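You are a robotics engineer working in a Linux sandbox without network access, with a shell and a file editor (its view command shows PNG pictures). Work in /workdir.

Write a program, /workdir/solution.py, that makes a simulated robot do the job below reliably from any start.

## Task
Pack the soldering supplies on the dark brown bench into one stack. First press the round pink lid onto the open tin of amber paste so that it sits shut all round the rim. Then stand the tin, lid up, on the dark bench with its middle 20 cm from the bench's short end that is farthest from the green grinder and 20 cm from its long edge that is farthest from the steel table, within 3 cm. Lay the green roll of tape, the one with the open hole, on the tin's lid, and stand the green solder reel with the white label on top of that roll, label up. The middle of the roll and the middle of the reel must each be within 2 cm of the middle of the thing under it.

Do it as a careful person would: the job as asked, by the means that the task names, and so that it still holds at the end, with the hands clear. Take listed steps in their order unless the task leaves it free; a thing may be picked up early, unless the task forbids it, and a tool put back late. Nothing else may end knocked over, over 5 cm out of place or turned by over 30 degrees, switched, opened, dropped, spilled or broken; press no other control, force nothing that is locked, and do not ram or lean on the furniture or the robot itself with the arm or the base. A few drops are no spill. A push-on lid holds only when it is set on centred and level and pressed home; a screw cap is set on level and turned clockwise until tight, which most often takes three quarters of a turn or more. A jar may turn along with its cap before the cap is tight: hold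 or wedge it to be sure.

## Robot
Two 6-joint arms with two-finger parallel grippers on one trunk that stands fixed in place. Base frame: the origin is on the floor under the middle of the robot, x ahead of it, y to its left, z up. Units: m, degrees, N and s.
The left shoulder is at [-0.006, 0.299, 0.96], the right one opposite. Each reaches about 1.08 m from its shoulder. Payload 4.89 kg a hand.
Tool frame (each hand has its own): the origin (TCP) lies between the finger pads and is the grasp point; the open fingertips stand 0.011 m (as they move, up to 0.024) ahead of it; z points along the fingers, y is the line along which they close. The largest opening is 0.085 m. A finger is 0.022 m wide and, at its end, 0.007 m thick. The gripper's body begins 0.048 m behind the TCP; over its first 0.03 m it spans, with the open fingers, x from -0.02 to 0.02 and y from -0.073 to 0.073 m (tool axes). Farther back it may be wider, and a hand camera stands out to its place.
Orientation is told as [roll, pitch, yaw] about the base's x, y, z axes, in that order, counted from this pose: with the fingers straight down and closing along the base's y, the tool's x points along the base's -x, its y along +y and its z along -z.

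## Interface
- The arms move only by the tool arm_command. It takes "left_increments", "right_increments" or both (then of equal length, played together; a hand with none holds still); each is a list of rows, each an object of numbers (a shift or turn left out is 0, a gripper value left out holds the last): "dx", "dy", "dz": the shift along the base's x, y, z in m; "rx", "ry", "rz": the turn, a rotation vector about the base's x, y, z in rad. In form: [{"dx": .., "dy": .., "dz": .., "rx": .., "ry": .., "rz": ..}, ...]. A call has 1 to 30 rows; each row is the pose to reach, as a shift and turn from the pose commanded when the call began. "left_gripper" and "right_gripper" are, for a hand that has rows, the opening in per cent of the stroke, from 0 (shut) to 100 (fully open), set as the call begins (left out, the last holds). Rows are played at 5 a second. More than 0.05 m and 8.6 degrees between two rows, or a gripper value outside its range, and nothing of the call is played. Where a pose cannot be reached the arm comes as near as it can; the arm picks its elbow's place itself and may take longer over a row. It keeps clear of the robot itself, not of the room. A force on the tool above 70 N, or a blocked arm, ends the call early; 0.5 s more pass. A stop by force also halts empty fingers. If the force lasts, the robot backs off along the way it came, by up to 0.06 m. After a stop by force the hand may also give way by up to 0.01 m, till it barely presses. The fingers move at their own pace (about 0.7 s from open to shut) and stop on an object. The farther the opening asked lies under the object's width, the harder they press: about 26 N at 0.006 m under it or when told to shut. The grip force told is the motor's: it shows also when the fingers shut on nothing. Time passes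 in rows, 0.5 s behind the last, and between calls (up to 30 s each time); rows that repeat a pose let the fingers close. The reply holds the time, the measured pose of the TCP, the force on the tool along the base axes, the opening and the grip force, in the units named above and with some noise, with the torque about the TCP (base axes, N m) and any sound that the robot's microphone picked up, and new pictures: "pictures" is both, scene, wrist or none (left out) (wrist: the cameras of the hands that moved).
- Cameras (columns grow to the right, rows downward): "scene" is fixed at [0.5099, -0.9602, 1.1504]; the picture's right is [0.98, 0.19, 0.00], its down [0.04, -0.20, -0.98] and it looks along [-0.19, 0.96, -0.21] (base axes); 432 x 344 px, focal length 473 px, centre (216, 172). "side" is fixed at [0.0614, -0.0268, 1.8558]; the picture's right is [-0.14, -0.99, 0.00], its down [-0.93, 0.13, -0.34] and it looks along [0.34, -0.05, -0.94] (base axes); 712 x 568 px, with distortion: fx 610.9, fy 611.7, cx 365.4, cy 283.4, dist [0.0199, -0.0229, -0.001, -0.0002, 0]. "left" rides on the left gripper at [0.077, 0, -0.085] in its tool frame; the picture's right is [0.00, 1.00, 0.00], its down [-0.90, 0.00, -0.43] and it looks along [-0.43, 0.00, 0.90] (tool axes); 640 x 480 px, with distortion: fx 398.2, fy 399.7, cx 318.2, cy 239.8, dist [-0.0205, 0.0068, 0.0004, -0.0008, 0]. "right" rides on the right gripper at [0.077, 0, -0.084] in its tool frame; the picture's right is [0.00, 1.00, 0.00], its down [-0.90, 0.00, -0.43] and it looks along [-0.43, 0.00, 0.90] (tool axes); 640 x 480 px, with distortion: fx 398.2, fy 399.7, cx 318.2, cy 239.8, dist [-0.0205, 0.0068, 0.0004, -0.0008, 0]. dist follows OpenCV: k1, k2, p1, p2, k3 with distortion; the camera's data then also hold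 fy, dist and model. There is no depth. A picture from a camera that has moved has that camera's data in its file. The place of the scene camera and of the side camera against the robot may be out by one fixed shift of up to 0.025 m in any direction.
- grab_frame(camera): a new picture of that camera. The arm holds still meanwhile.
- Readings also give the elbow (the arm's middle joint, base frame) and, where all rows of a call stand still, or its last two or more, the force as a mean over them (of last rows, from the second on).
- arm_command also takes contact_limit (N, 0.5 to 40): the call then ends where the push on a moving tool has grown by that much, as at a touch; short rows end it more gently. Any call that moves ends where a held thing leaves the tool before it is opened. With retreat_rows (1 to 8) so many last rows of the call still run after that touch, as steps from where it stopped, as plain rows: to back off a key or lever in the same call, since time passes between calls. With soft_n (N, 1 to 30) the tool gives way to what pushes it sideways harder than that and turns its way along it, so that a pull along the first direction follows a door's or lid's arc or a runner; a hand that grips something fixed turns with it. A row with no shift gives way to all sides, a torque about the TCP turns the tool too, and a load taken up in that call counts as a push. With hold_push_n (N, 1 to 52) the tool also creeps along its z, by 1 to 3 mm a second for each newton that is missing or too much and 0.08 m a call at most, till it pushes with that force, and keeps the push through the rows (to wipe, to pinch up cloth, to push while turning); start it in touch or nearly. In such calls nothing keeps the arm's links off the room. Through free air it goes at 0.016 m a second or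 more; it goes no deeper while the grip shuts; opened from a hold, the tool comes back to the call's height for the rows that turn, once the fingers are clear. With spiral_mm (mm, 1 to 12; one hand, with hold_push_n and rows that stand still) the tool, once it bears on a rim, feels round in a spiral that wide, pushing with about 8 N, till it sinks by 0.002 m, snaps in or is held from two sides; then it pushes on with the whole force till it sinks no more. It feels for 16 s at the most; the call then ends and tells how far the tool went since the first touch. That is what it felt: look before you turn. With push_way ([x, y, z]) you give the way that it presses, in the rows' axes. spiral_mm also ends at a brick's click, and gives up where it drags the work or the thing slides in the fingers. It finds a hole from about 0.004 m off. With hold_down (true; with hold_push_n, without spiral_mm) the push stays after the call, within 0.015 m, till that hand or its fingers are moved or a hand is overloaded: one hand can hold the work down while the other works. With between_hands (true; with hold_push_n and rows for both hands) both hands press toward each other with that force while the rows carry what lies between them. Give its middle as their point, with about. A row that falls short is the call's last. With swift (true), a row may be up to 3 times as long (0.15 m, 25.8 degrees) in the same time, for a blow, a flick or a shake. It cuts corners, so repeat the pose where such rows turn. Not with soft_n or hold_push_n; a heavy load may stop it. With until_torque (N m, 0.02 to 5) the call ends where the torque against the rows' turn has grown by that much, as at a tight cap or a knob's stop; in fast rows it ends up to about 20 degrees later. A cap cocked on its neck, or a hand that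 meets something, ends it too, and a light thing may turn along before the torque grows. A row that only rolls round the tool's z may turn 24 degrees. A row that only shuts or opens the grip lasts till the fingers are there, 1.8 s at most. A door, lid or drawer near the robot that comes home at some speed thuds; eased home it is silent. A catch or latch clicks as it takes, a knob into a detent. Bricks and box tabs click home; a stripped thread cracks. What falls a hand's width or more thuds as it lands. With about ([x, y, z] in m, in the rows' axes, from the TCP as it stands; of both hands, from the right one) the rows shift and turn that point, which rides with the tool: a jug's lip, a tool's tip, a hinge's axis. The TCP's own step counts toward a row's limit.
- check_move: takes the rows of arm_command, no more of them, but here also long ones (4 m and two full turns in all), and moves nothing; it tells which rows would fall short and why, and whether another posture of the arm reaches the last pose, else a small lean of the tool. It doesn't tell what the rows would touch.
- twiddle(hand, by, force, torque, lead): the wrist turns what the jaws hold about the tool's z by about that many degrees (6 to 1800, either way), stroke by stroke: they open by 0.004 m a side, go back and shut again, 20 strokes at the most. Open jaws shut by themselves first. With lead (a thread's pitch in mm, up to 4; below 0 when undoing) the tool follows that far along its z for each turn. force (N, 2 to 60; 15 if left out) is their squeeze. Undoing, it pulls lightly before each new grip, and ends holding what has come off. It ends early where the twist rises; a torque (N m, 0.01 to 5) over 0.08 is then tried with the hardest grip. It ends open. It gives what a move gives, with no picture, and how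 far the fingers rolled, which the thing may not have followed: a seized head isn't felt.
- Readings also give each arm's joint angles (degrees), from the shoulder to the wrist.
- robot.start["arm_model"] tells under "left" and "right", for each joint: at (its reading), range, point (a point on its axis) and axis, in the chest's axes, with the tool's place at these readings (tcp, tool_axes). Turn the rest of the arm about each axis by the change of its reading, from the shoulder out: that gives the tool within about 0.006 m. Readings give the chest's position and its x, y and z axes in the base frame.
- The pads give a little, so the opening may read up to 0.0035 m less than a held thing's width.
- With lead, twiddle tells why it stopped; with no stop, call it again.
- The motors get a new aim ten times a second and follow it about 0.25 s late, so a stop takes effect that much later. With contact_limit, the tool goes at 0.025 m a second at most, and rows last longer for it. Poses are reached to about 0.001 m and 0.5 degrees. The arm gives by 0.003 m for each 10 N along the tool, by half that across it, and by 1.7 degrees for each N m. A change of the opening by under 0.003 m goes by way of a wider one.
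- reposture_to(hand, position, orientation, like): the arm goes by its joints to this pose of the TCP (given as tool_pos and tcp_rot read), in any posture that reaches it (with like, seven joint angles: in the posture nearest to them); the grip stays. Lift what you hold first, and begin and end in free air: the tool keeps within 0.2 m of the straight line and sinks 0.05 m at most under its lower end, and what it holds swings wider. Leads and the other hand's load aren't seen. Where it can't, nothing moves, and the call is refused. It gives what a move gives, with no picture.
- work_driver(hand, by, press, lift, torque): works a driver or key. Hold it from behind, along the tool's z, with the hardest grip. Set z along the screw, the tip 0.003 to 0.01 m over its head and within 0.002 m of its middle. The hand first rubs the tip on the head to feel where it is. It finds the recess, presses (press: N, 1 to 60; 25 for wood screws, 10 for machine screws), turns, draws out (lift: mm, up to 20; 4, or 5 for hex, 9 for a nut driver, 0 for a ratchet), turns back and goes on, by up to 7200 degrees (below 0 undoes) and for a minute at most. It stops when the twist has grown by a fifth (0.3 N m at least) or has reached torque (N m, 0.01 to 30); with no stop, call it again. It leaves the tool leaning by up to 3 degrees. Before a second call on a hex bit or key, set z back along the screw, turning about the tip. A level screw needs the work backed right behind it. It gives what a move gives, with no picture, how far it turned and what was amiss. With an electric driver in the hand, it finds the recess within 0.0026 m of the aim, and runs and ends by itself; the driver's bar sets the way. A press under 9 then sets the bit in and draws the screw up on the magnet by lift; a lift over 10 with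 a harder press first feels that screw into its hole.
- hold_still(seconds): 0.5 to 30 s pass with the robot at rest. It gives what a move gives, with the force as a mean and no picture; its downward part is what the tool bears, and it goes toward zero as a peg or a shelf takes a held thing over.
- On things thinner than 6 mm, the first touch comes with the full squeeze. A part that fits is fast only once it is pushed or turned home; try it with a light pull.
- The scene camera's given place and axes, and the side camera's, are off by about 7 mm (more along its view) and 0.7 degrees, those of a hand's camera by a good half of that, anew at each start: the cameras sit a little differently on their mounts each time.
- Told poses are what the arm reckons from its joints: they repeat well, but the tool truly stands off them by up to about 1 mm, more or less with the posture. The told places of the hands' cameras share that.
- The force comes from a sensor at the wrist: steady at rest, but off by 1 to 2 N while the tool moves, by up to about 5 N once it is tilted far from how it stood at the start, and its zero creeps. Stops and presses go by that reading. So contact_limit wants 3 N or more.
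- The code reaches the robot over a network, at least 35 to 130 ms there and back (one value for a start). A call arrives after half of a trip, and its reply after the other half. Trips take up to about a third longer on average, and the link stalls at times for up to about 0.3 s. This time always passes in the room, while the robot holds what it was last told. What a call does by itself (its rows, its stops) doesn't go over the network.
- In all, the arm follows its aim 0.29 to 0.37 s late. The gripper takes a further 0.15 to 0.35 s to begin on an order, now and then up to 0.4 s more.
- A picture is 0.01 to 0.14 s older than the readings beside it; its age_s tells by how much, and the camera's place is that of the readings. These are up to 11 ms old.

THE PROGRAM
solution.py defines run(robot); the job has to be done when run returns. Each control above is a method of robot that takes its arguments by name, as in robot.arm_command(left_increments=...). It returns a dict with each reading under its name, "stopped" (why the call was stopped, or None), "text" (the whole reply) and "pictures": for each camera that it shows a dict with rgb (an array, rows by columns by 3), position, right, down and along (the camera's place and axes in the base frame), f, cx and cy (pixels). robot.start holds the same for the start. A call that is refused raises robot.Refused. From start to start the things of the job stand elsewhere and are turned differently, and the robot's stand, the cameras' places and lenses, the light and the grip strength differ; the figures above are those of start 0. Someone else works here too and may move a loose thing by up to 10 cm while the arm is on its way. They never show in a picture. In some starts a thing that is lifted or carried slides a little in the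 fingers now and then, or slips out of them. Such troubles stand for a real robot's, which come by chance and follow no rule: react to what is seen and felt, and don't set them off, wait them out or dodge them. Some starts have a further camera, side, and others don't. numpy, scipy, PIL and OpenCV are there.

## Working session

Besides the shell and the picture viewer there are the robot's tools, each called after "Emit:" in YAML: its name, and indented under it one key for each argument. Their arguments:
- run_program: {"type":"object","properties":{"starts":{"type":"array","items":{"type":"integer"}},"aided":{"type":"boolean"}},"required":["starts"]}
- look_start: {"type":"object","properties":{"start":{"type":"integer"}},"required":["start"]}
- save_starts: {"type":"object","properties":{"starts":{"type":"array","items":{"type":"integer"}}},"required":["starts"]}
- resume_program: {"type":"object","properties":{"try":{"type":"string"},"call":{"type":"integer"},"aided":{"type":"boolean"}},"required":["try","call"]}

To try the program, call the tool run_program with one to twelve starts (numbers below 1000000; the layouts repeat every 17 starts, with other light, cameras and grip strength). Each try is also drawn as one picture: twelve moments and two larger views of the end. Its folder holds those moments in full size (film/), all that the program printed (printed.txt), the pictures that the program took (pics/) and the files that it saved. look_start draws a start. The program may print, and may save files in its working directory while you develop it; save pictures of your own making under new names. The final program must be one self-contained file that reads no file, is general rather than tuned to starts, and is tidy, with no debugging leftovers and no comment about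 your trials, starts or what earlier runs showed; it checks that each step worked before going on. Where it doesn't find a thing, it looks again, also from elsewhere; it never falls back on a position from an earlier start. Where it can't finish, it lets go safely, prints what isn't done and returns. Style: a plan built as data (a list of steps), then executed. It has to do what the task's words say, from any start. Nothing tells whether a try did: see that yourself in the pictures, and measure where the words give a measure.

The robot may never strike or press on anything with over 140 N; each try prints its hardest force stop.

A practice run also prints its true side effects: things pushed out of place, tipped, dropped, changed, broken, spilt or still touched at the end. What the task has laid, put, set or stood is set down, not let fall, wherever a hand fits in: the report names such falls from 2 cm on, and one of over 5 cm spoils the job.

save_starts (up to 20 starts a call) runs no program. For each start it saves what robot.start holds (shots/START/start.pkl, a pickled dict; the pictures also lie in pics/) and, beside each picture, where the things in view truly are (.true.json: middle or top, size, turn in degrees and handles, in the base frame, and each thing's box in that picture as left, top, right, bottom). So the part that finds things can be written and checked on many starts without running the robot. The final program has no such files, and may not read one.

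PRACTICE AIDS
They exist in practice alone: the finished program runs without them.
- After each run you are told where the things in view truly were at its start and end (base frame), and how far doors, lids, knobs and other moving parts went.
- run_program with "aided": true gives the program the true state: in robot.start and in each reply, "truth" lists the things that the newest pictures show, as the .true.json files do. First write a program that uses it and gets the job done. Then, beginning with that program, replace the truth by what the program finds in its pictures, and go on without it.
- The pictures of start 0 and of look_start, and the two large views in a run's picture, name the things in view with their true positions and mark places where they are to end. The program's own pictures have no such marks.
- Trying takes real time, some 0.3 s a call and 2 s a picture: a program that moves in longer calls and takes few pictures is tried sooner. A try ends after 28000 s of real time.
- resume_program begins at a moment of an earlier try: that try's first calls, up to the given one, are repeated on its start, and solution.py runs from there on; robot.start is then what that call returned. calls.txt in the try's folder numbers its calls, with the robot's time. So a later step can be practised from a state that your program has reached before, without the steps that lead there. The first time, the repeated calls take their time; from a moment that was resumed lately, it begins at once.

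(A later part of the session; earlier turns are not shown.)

View /workdir/runs/041_start152/film.png

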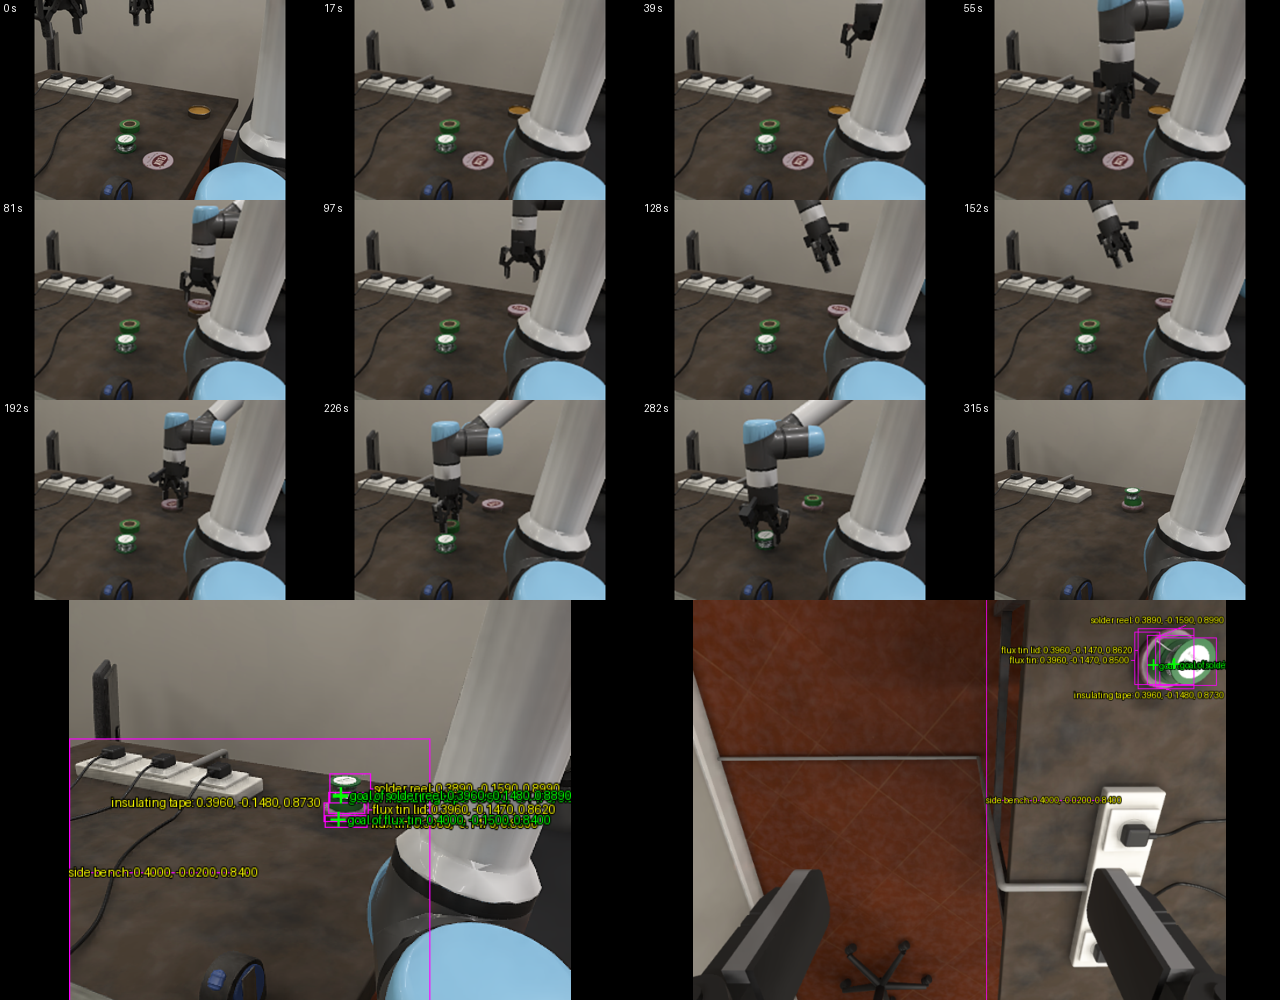

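View /workdir/runs/041_start153/film.png

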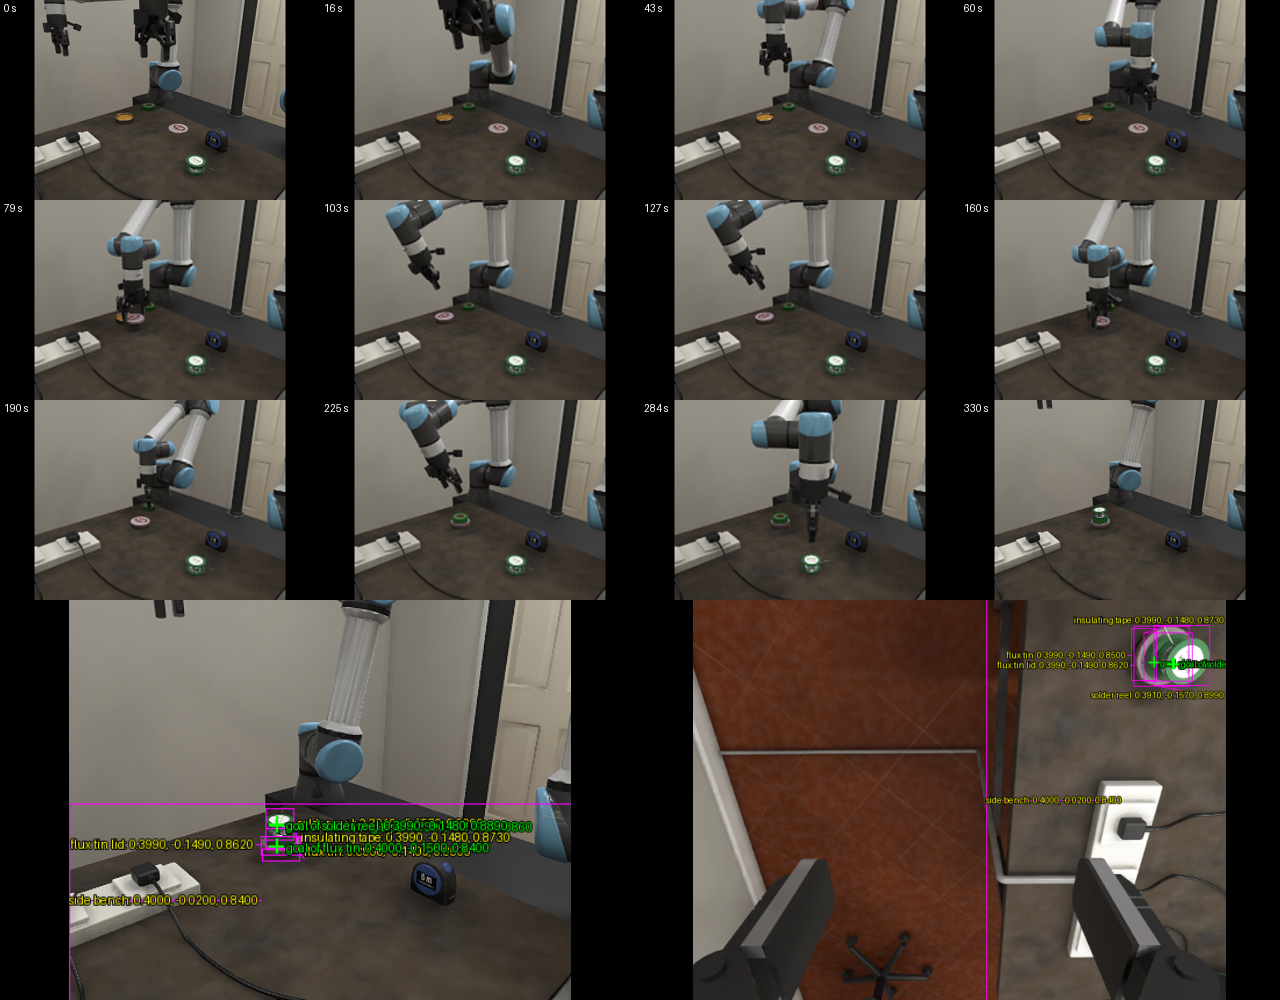

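View /workdir/runs/041_start154/film.png

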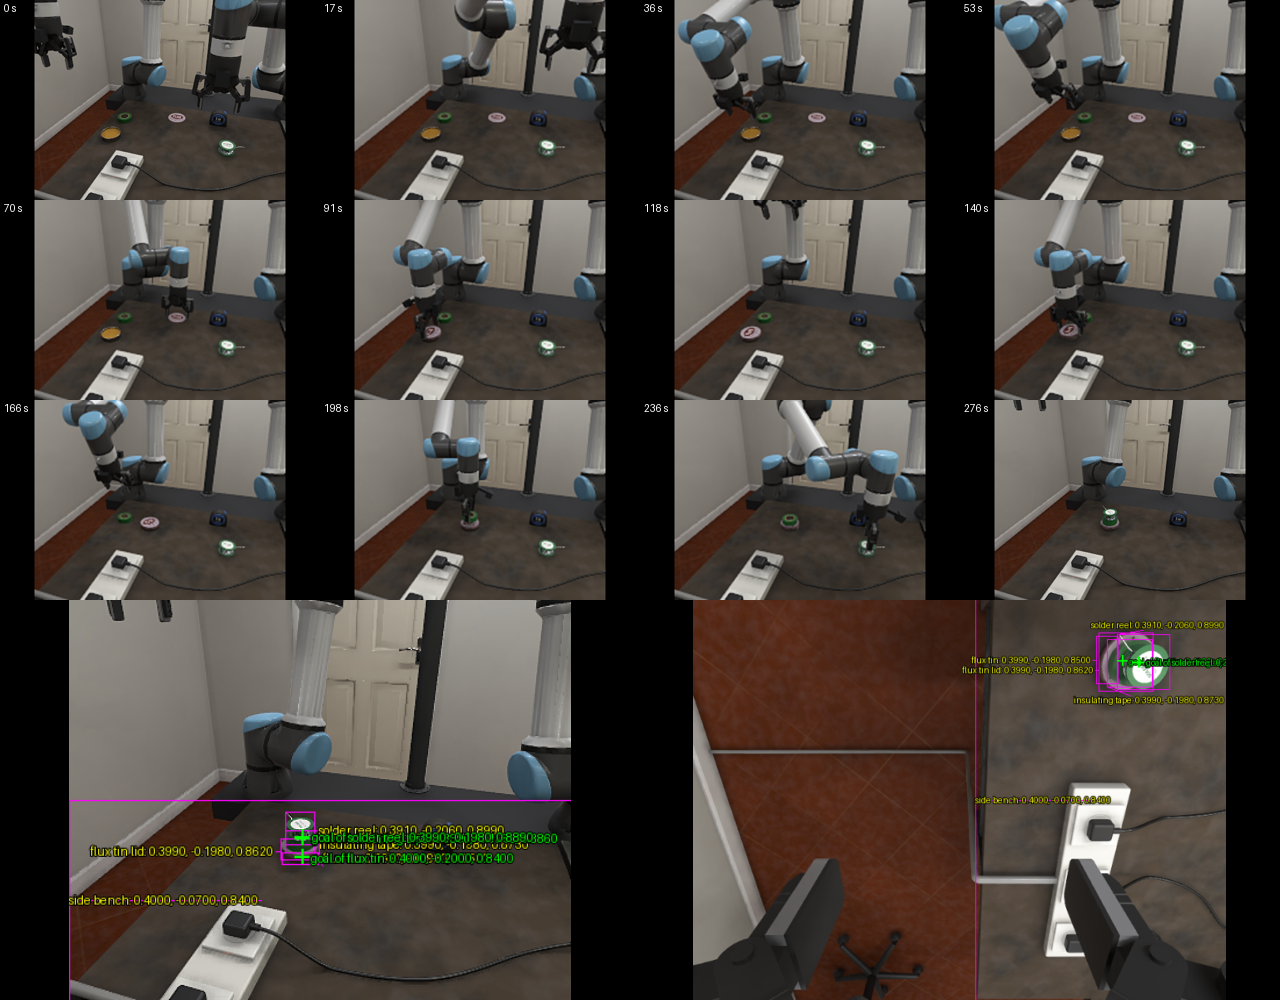

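View /workdir/runs/041_start155/film.png

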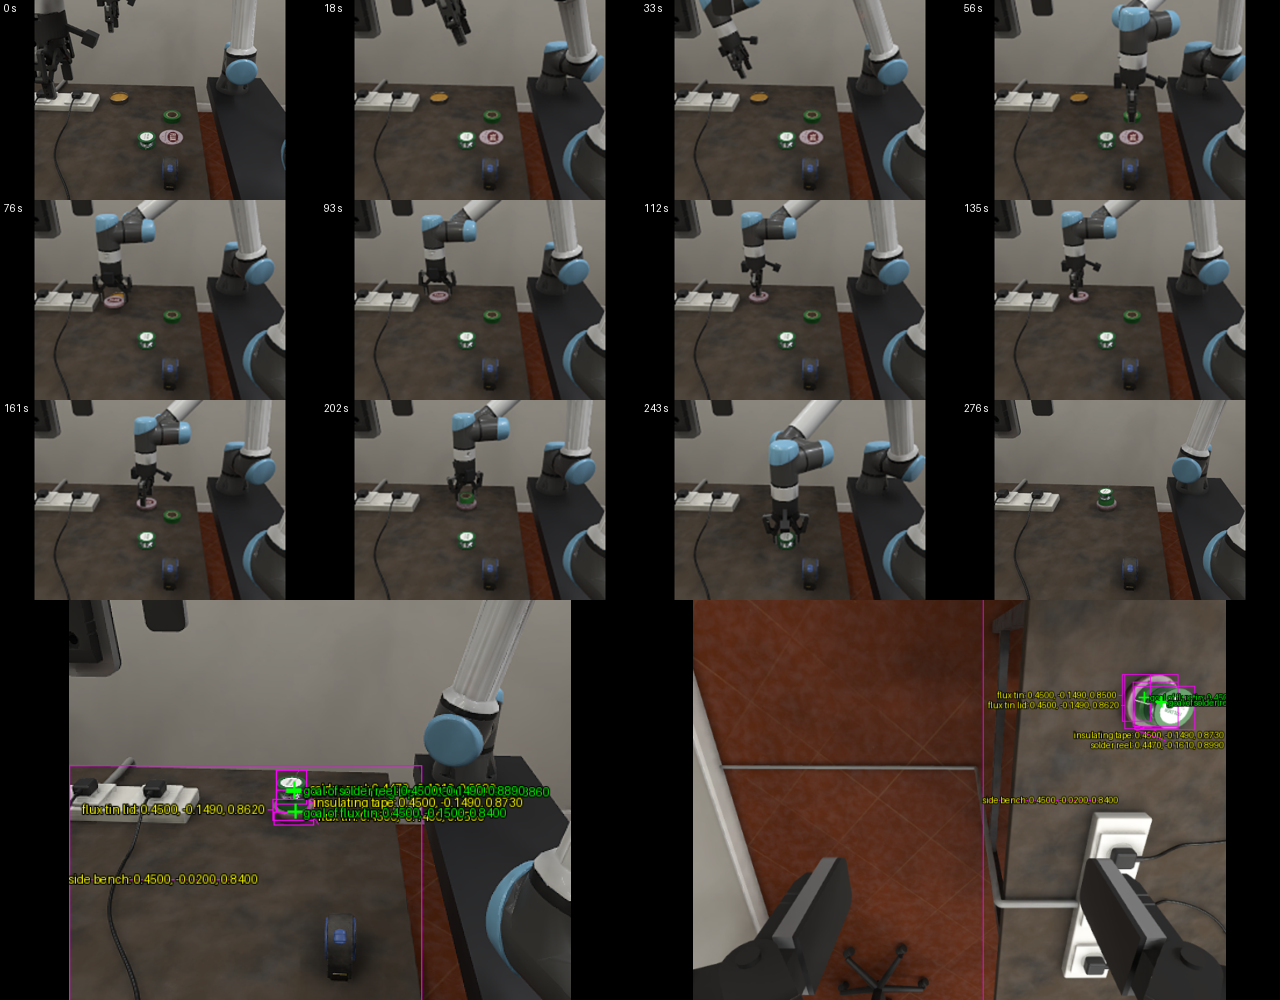

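View /workdir/runs/041_start156/film.png

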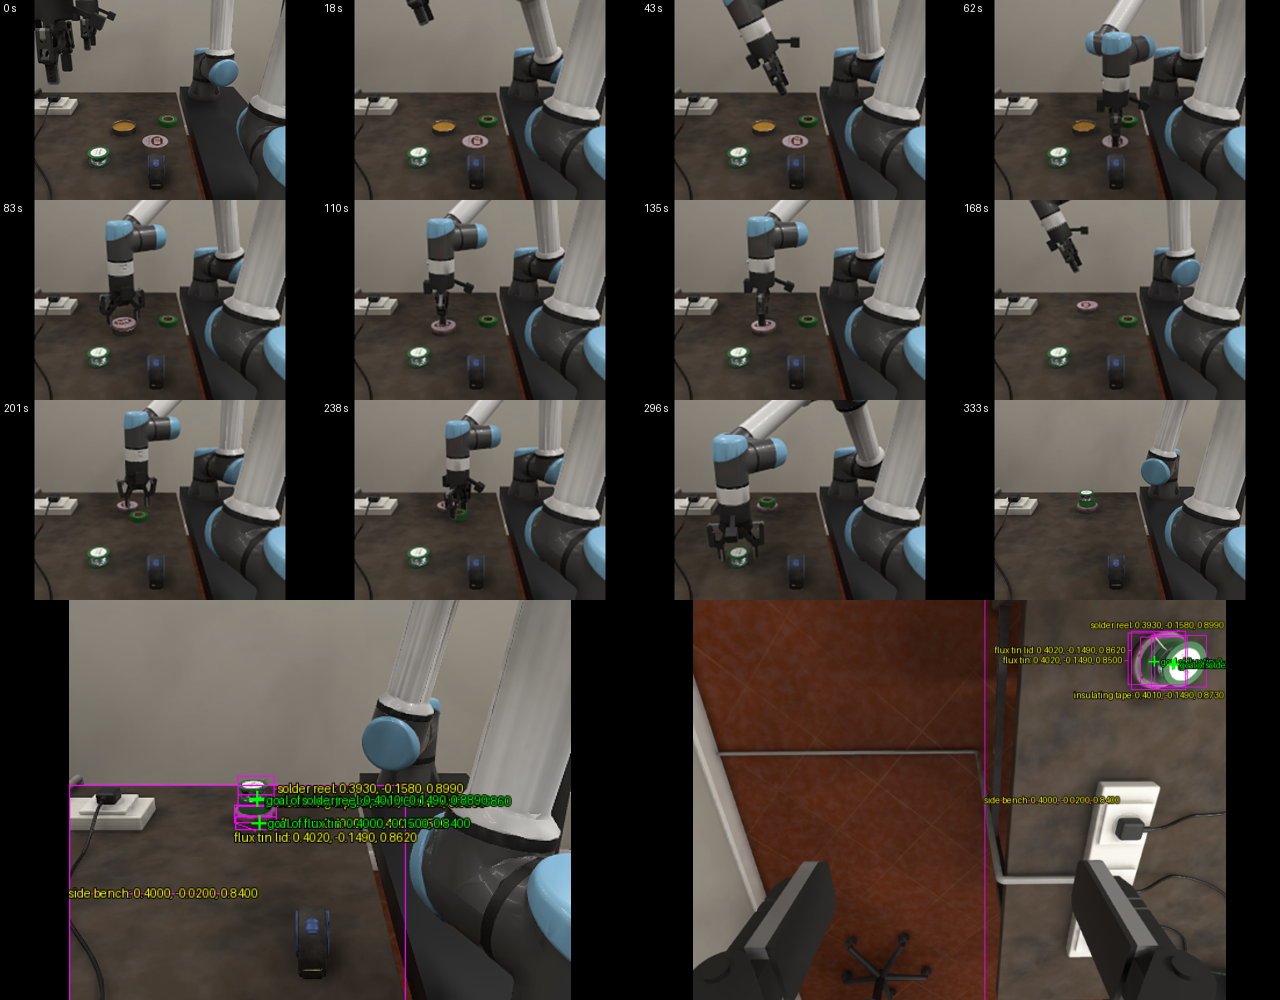

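```bash
cd /workdir && md5sum solution.py && python3 -m py_compile solution.py && echo compiles && for d in runs/040_start14* runs/040_start15* runs/041_start15*; do echo "$d: $(grep -h 'Setback\|done\|Not' $d/printed.txt | tr '\n' '|')"; done
```

```text
1d8ad34a189d87c0bfcc845628db6389  solution.py
compiles
runs/040_start140: Setback: the reel slipped out of the fingers|The stack is done.|
runs/040_start141: Setback: the shut tin slipped out of the fingers|Setback: the shut tin slipped out of the fingers|Setback: the shut tin slipped out of the fingers|The stack is done.|
runs/040_start142: Setback: the tape slipped out of the fingers|The stack is done.|
runs/040_start143: The stack is done.|
runs/040_start144: The stack is done.|
runs/040_start145: Setback: the tape is not between the fingers|The stack is done.|
runs/040_start146: The stack is done.|
runs/040_start147: Setback: the lid slipped out of the fingers|Setback: the tape is not between the fingers|The stack is done.|
runs/040_start148: The stack is done.|
runs/040_start149: The stack is done.|
runs/040_start150: The stack is done.|
runs/040_start151: Setback: the tape is not between the fingers|The stack is done.|
runs/041_start152: Setback: the shut tin slipped out of the fingers|The stack is done.|
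runs/041_start153: Setback: the reel slipped out of the fingers|The stack is done.|
runs/041_start154: The stack is done.|
runs/041_start155: The stack is done.|
runs/041_start156: Setback: the tape slipped out of the fingers|The stack is done.|
```

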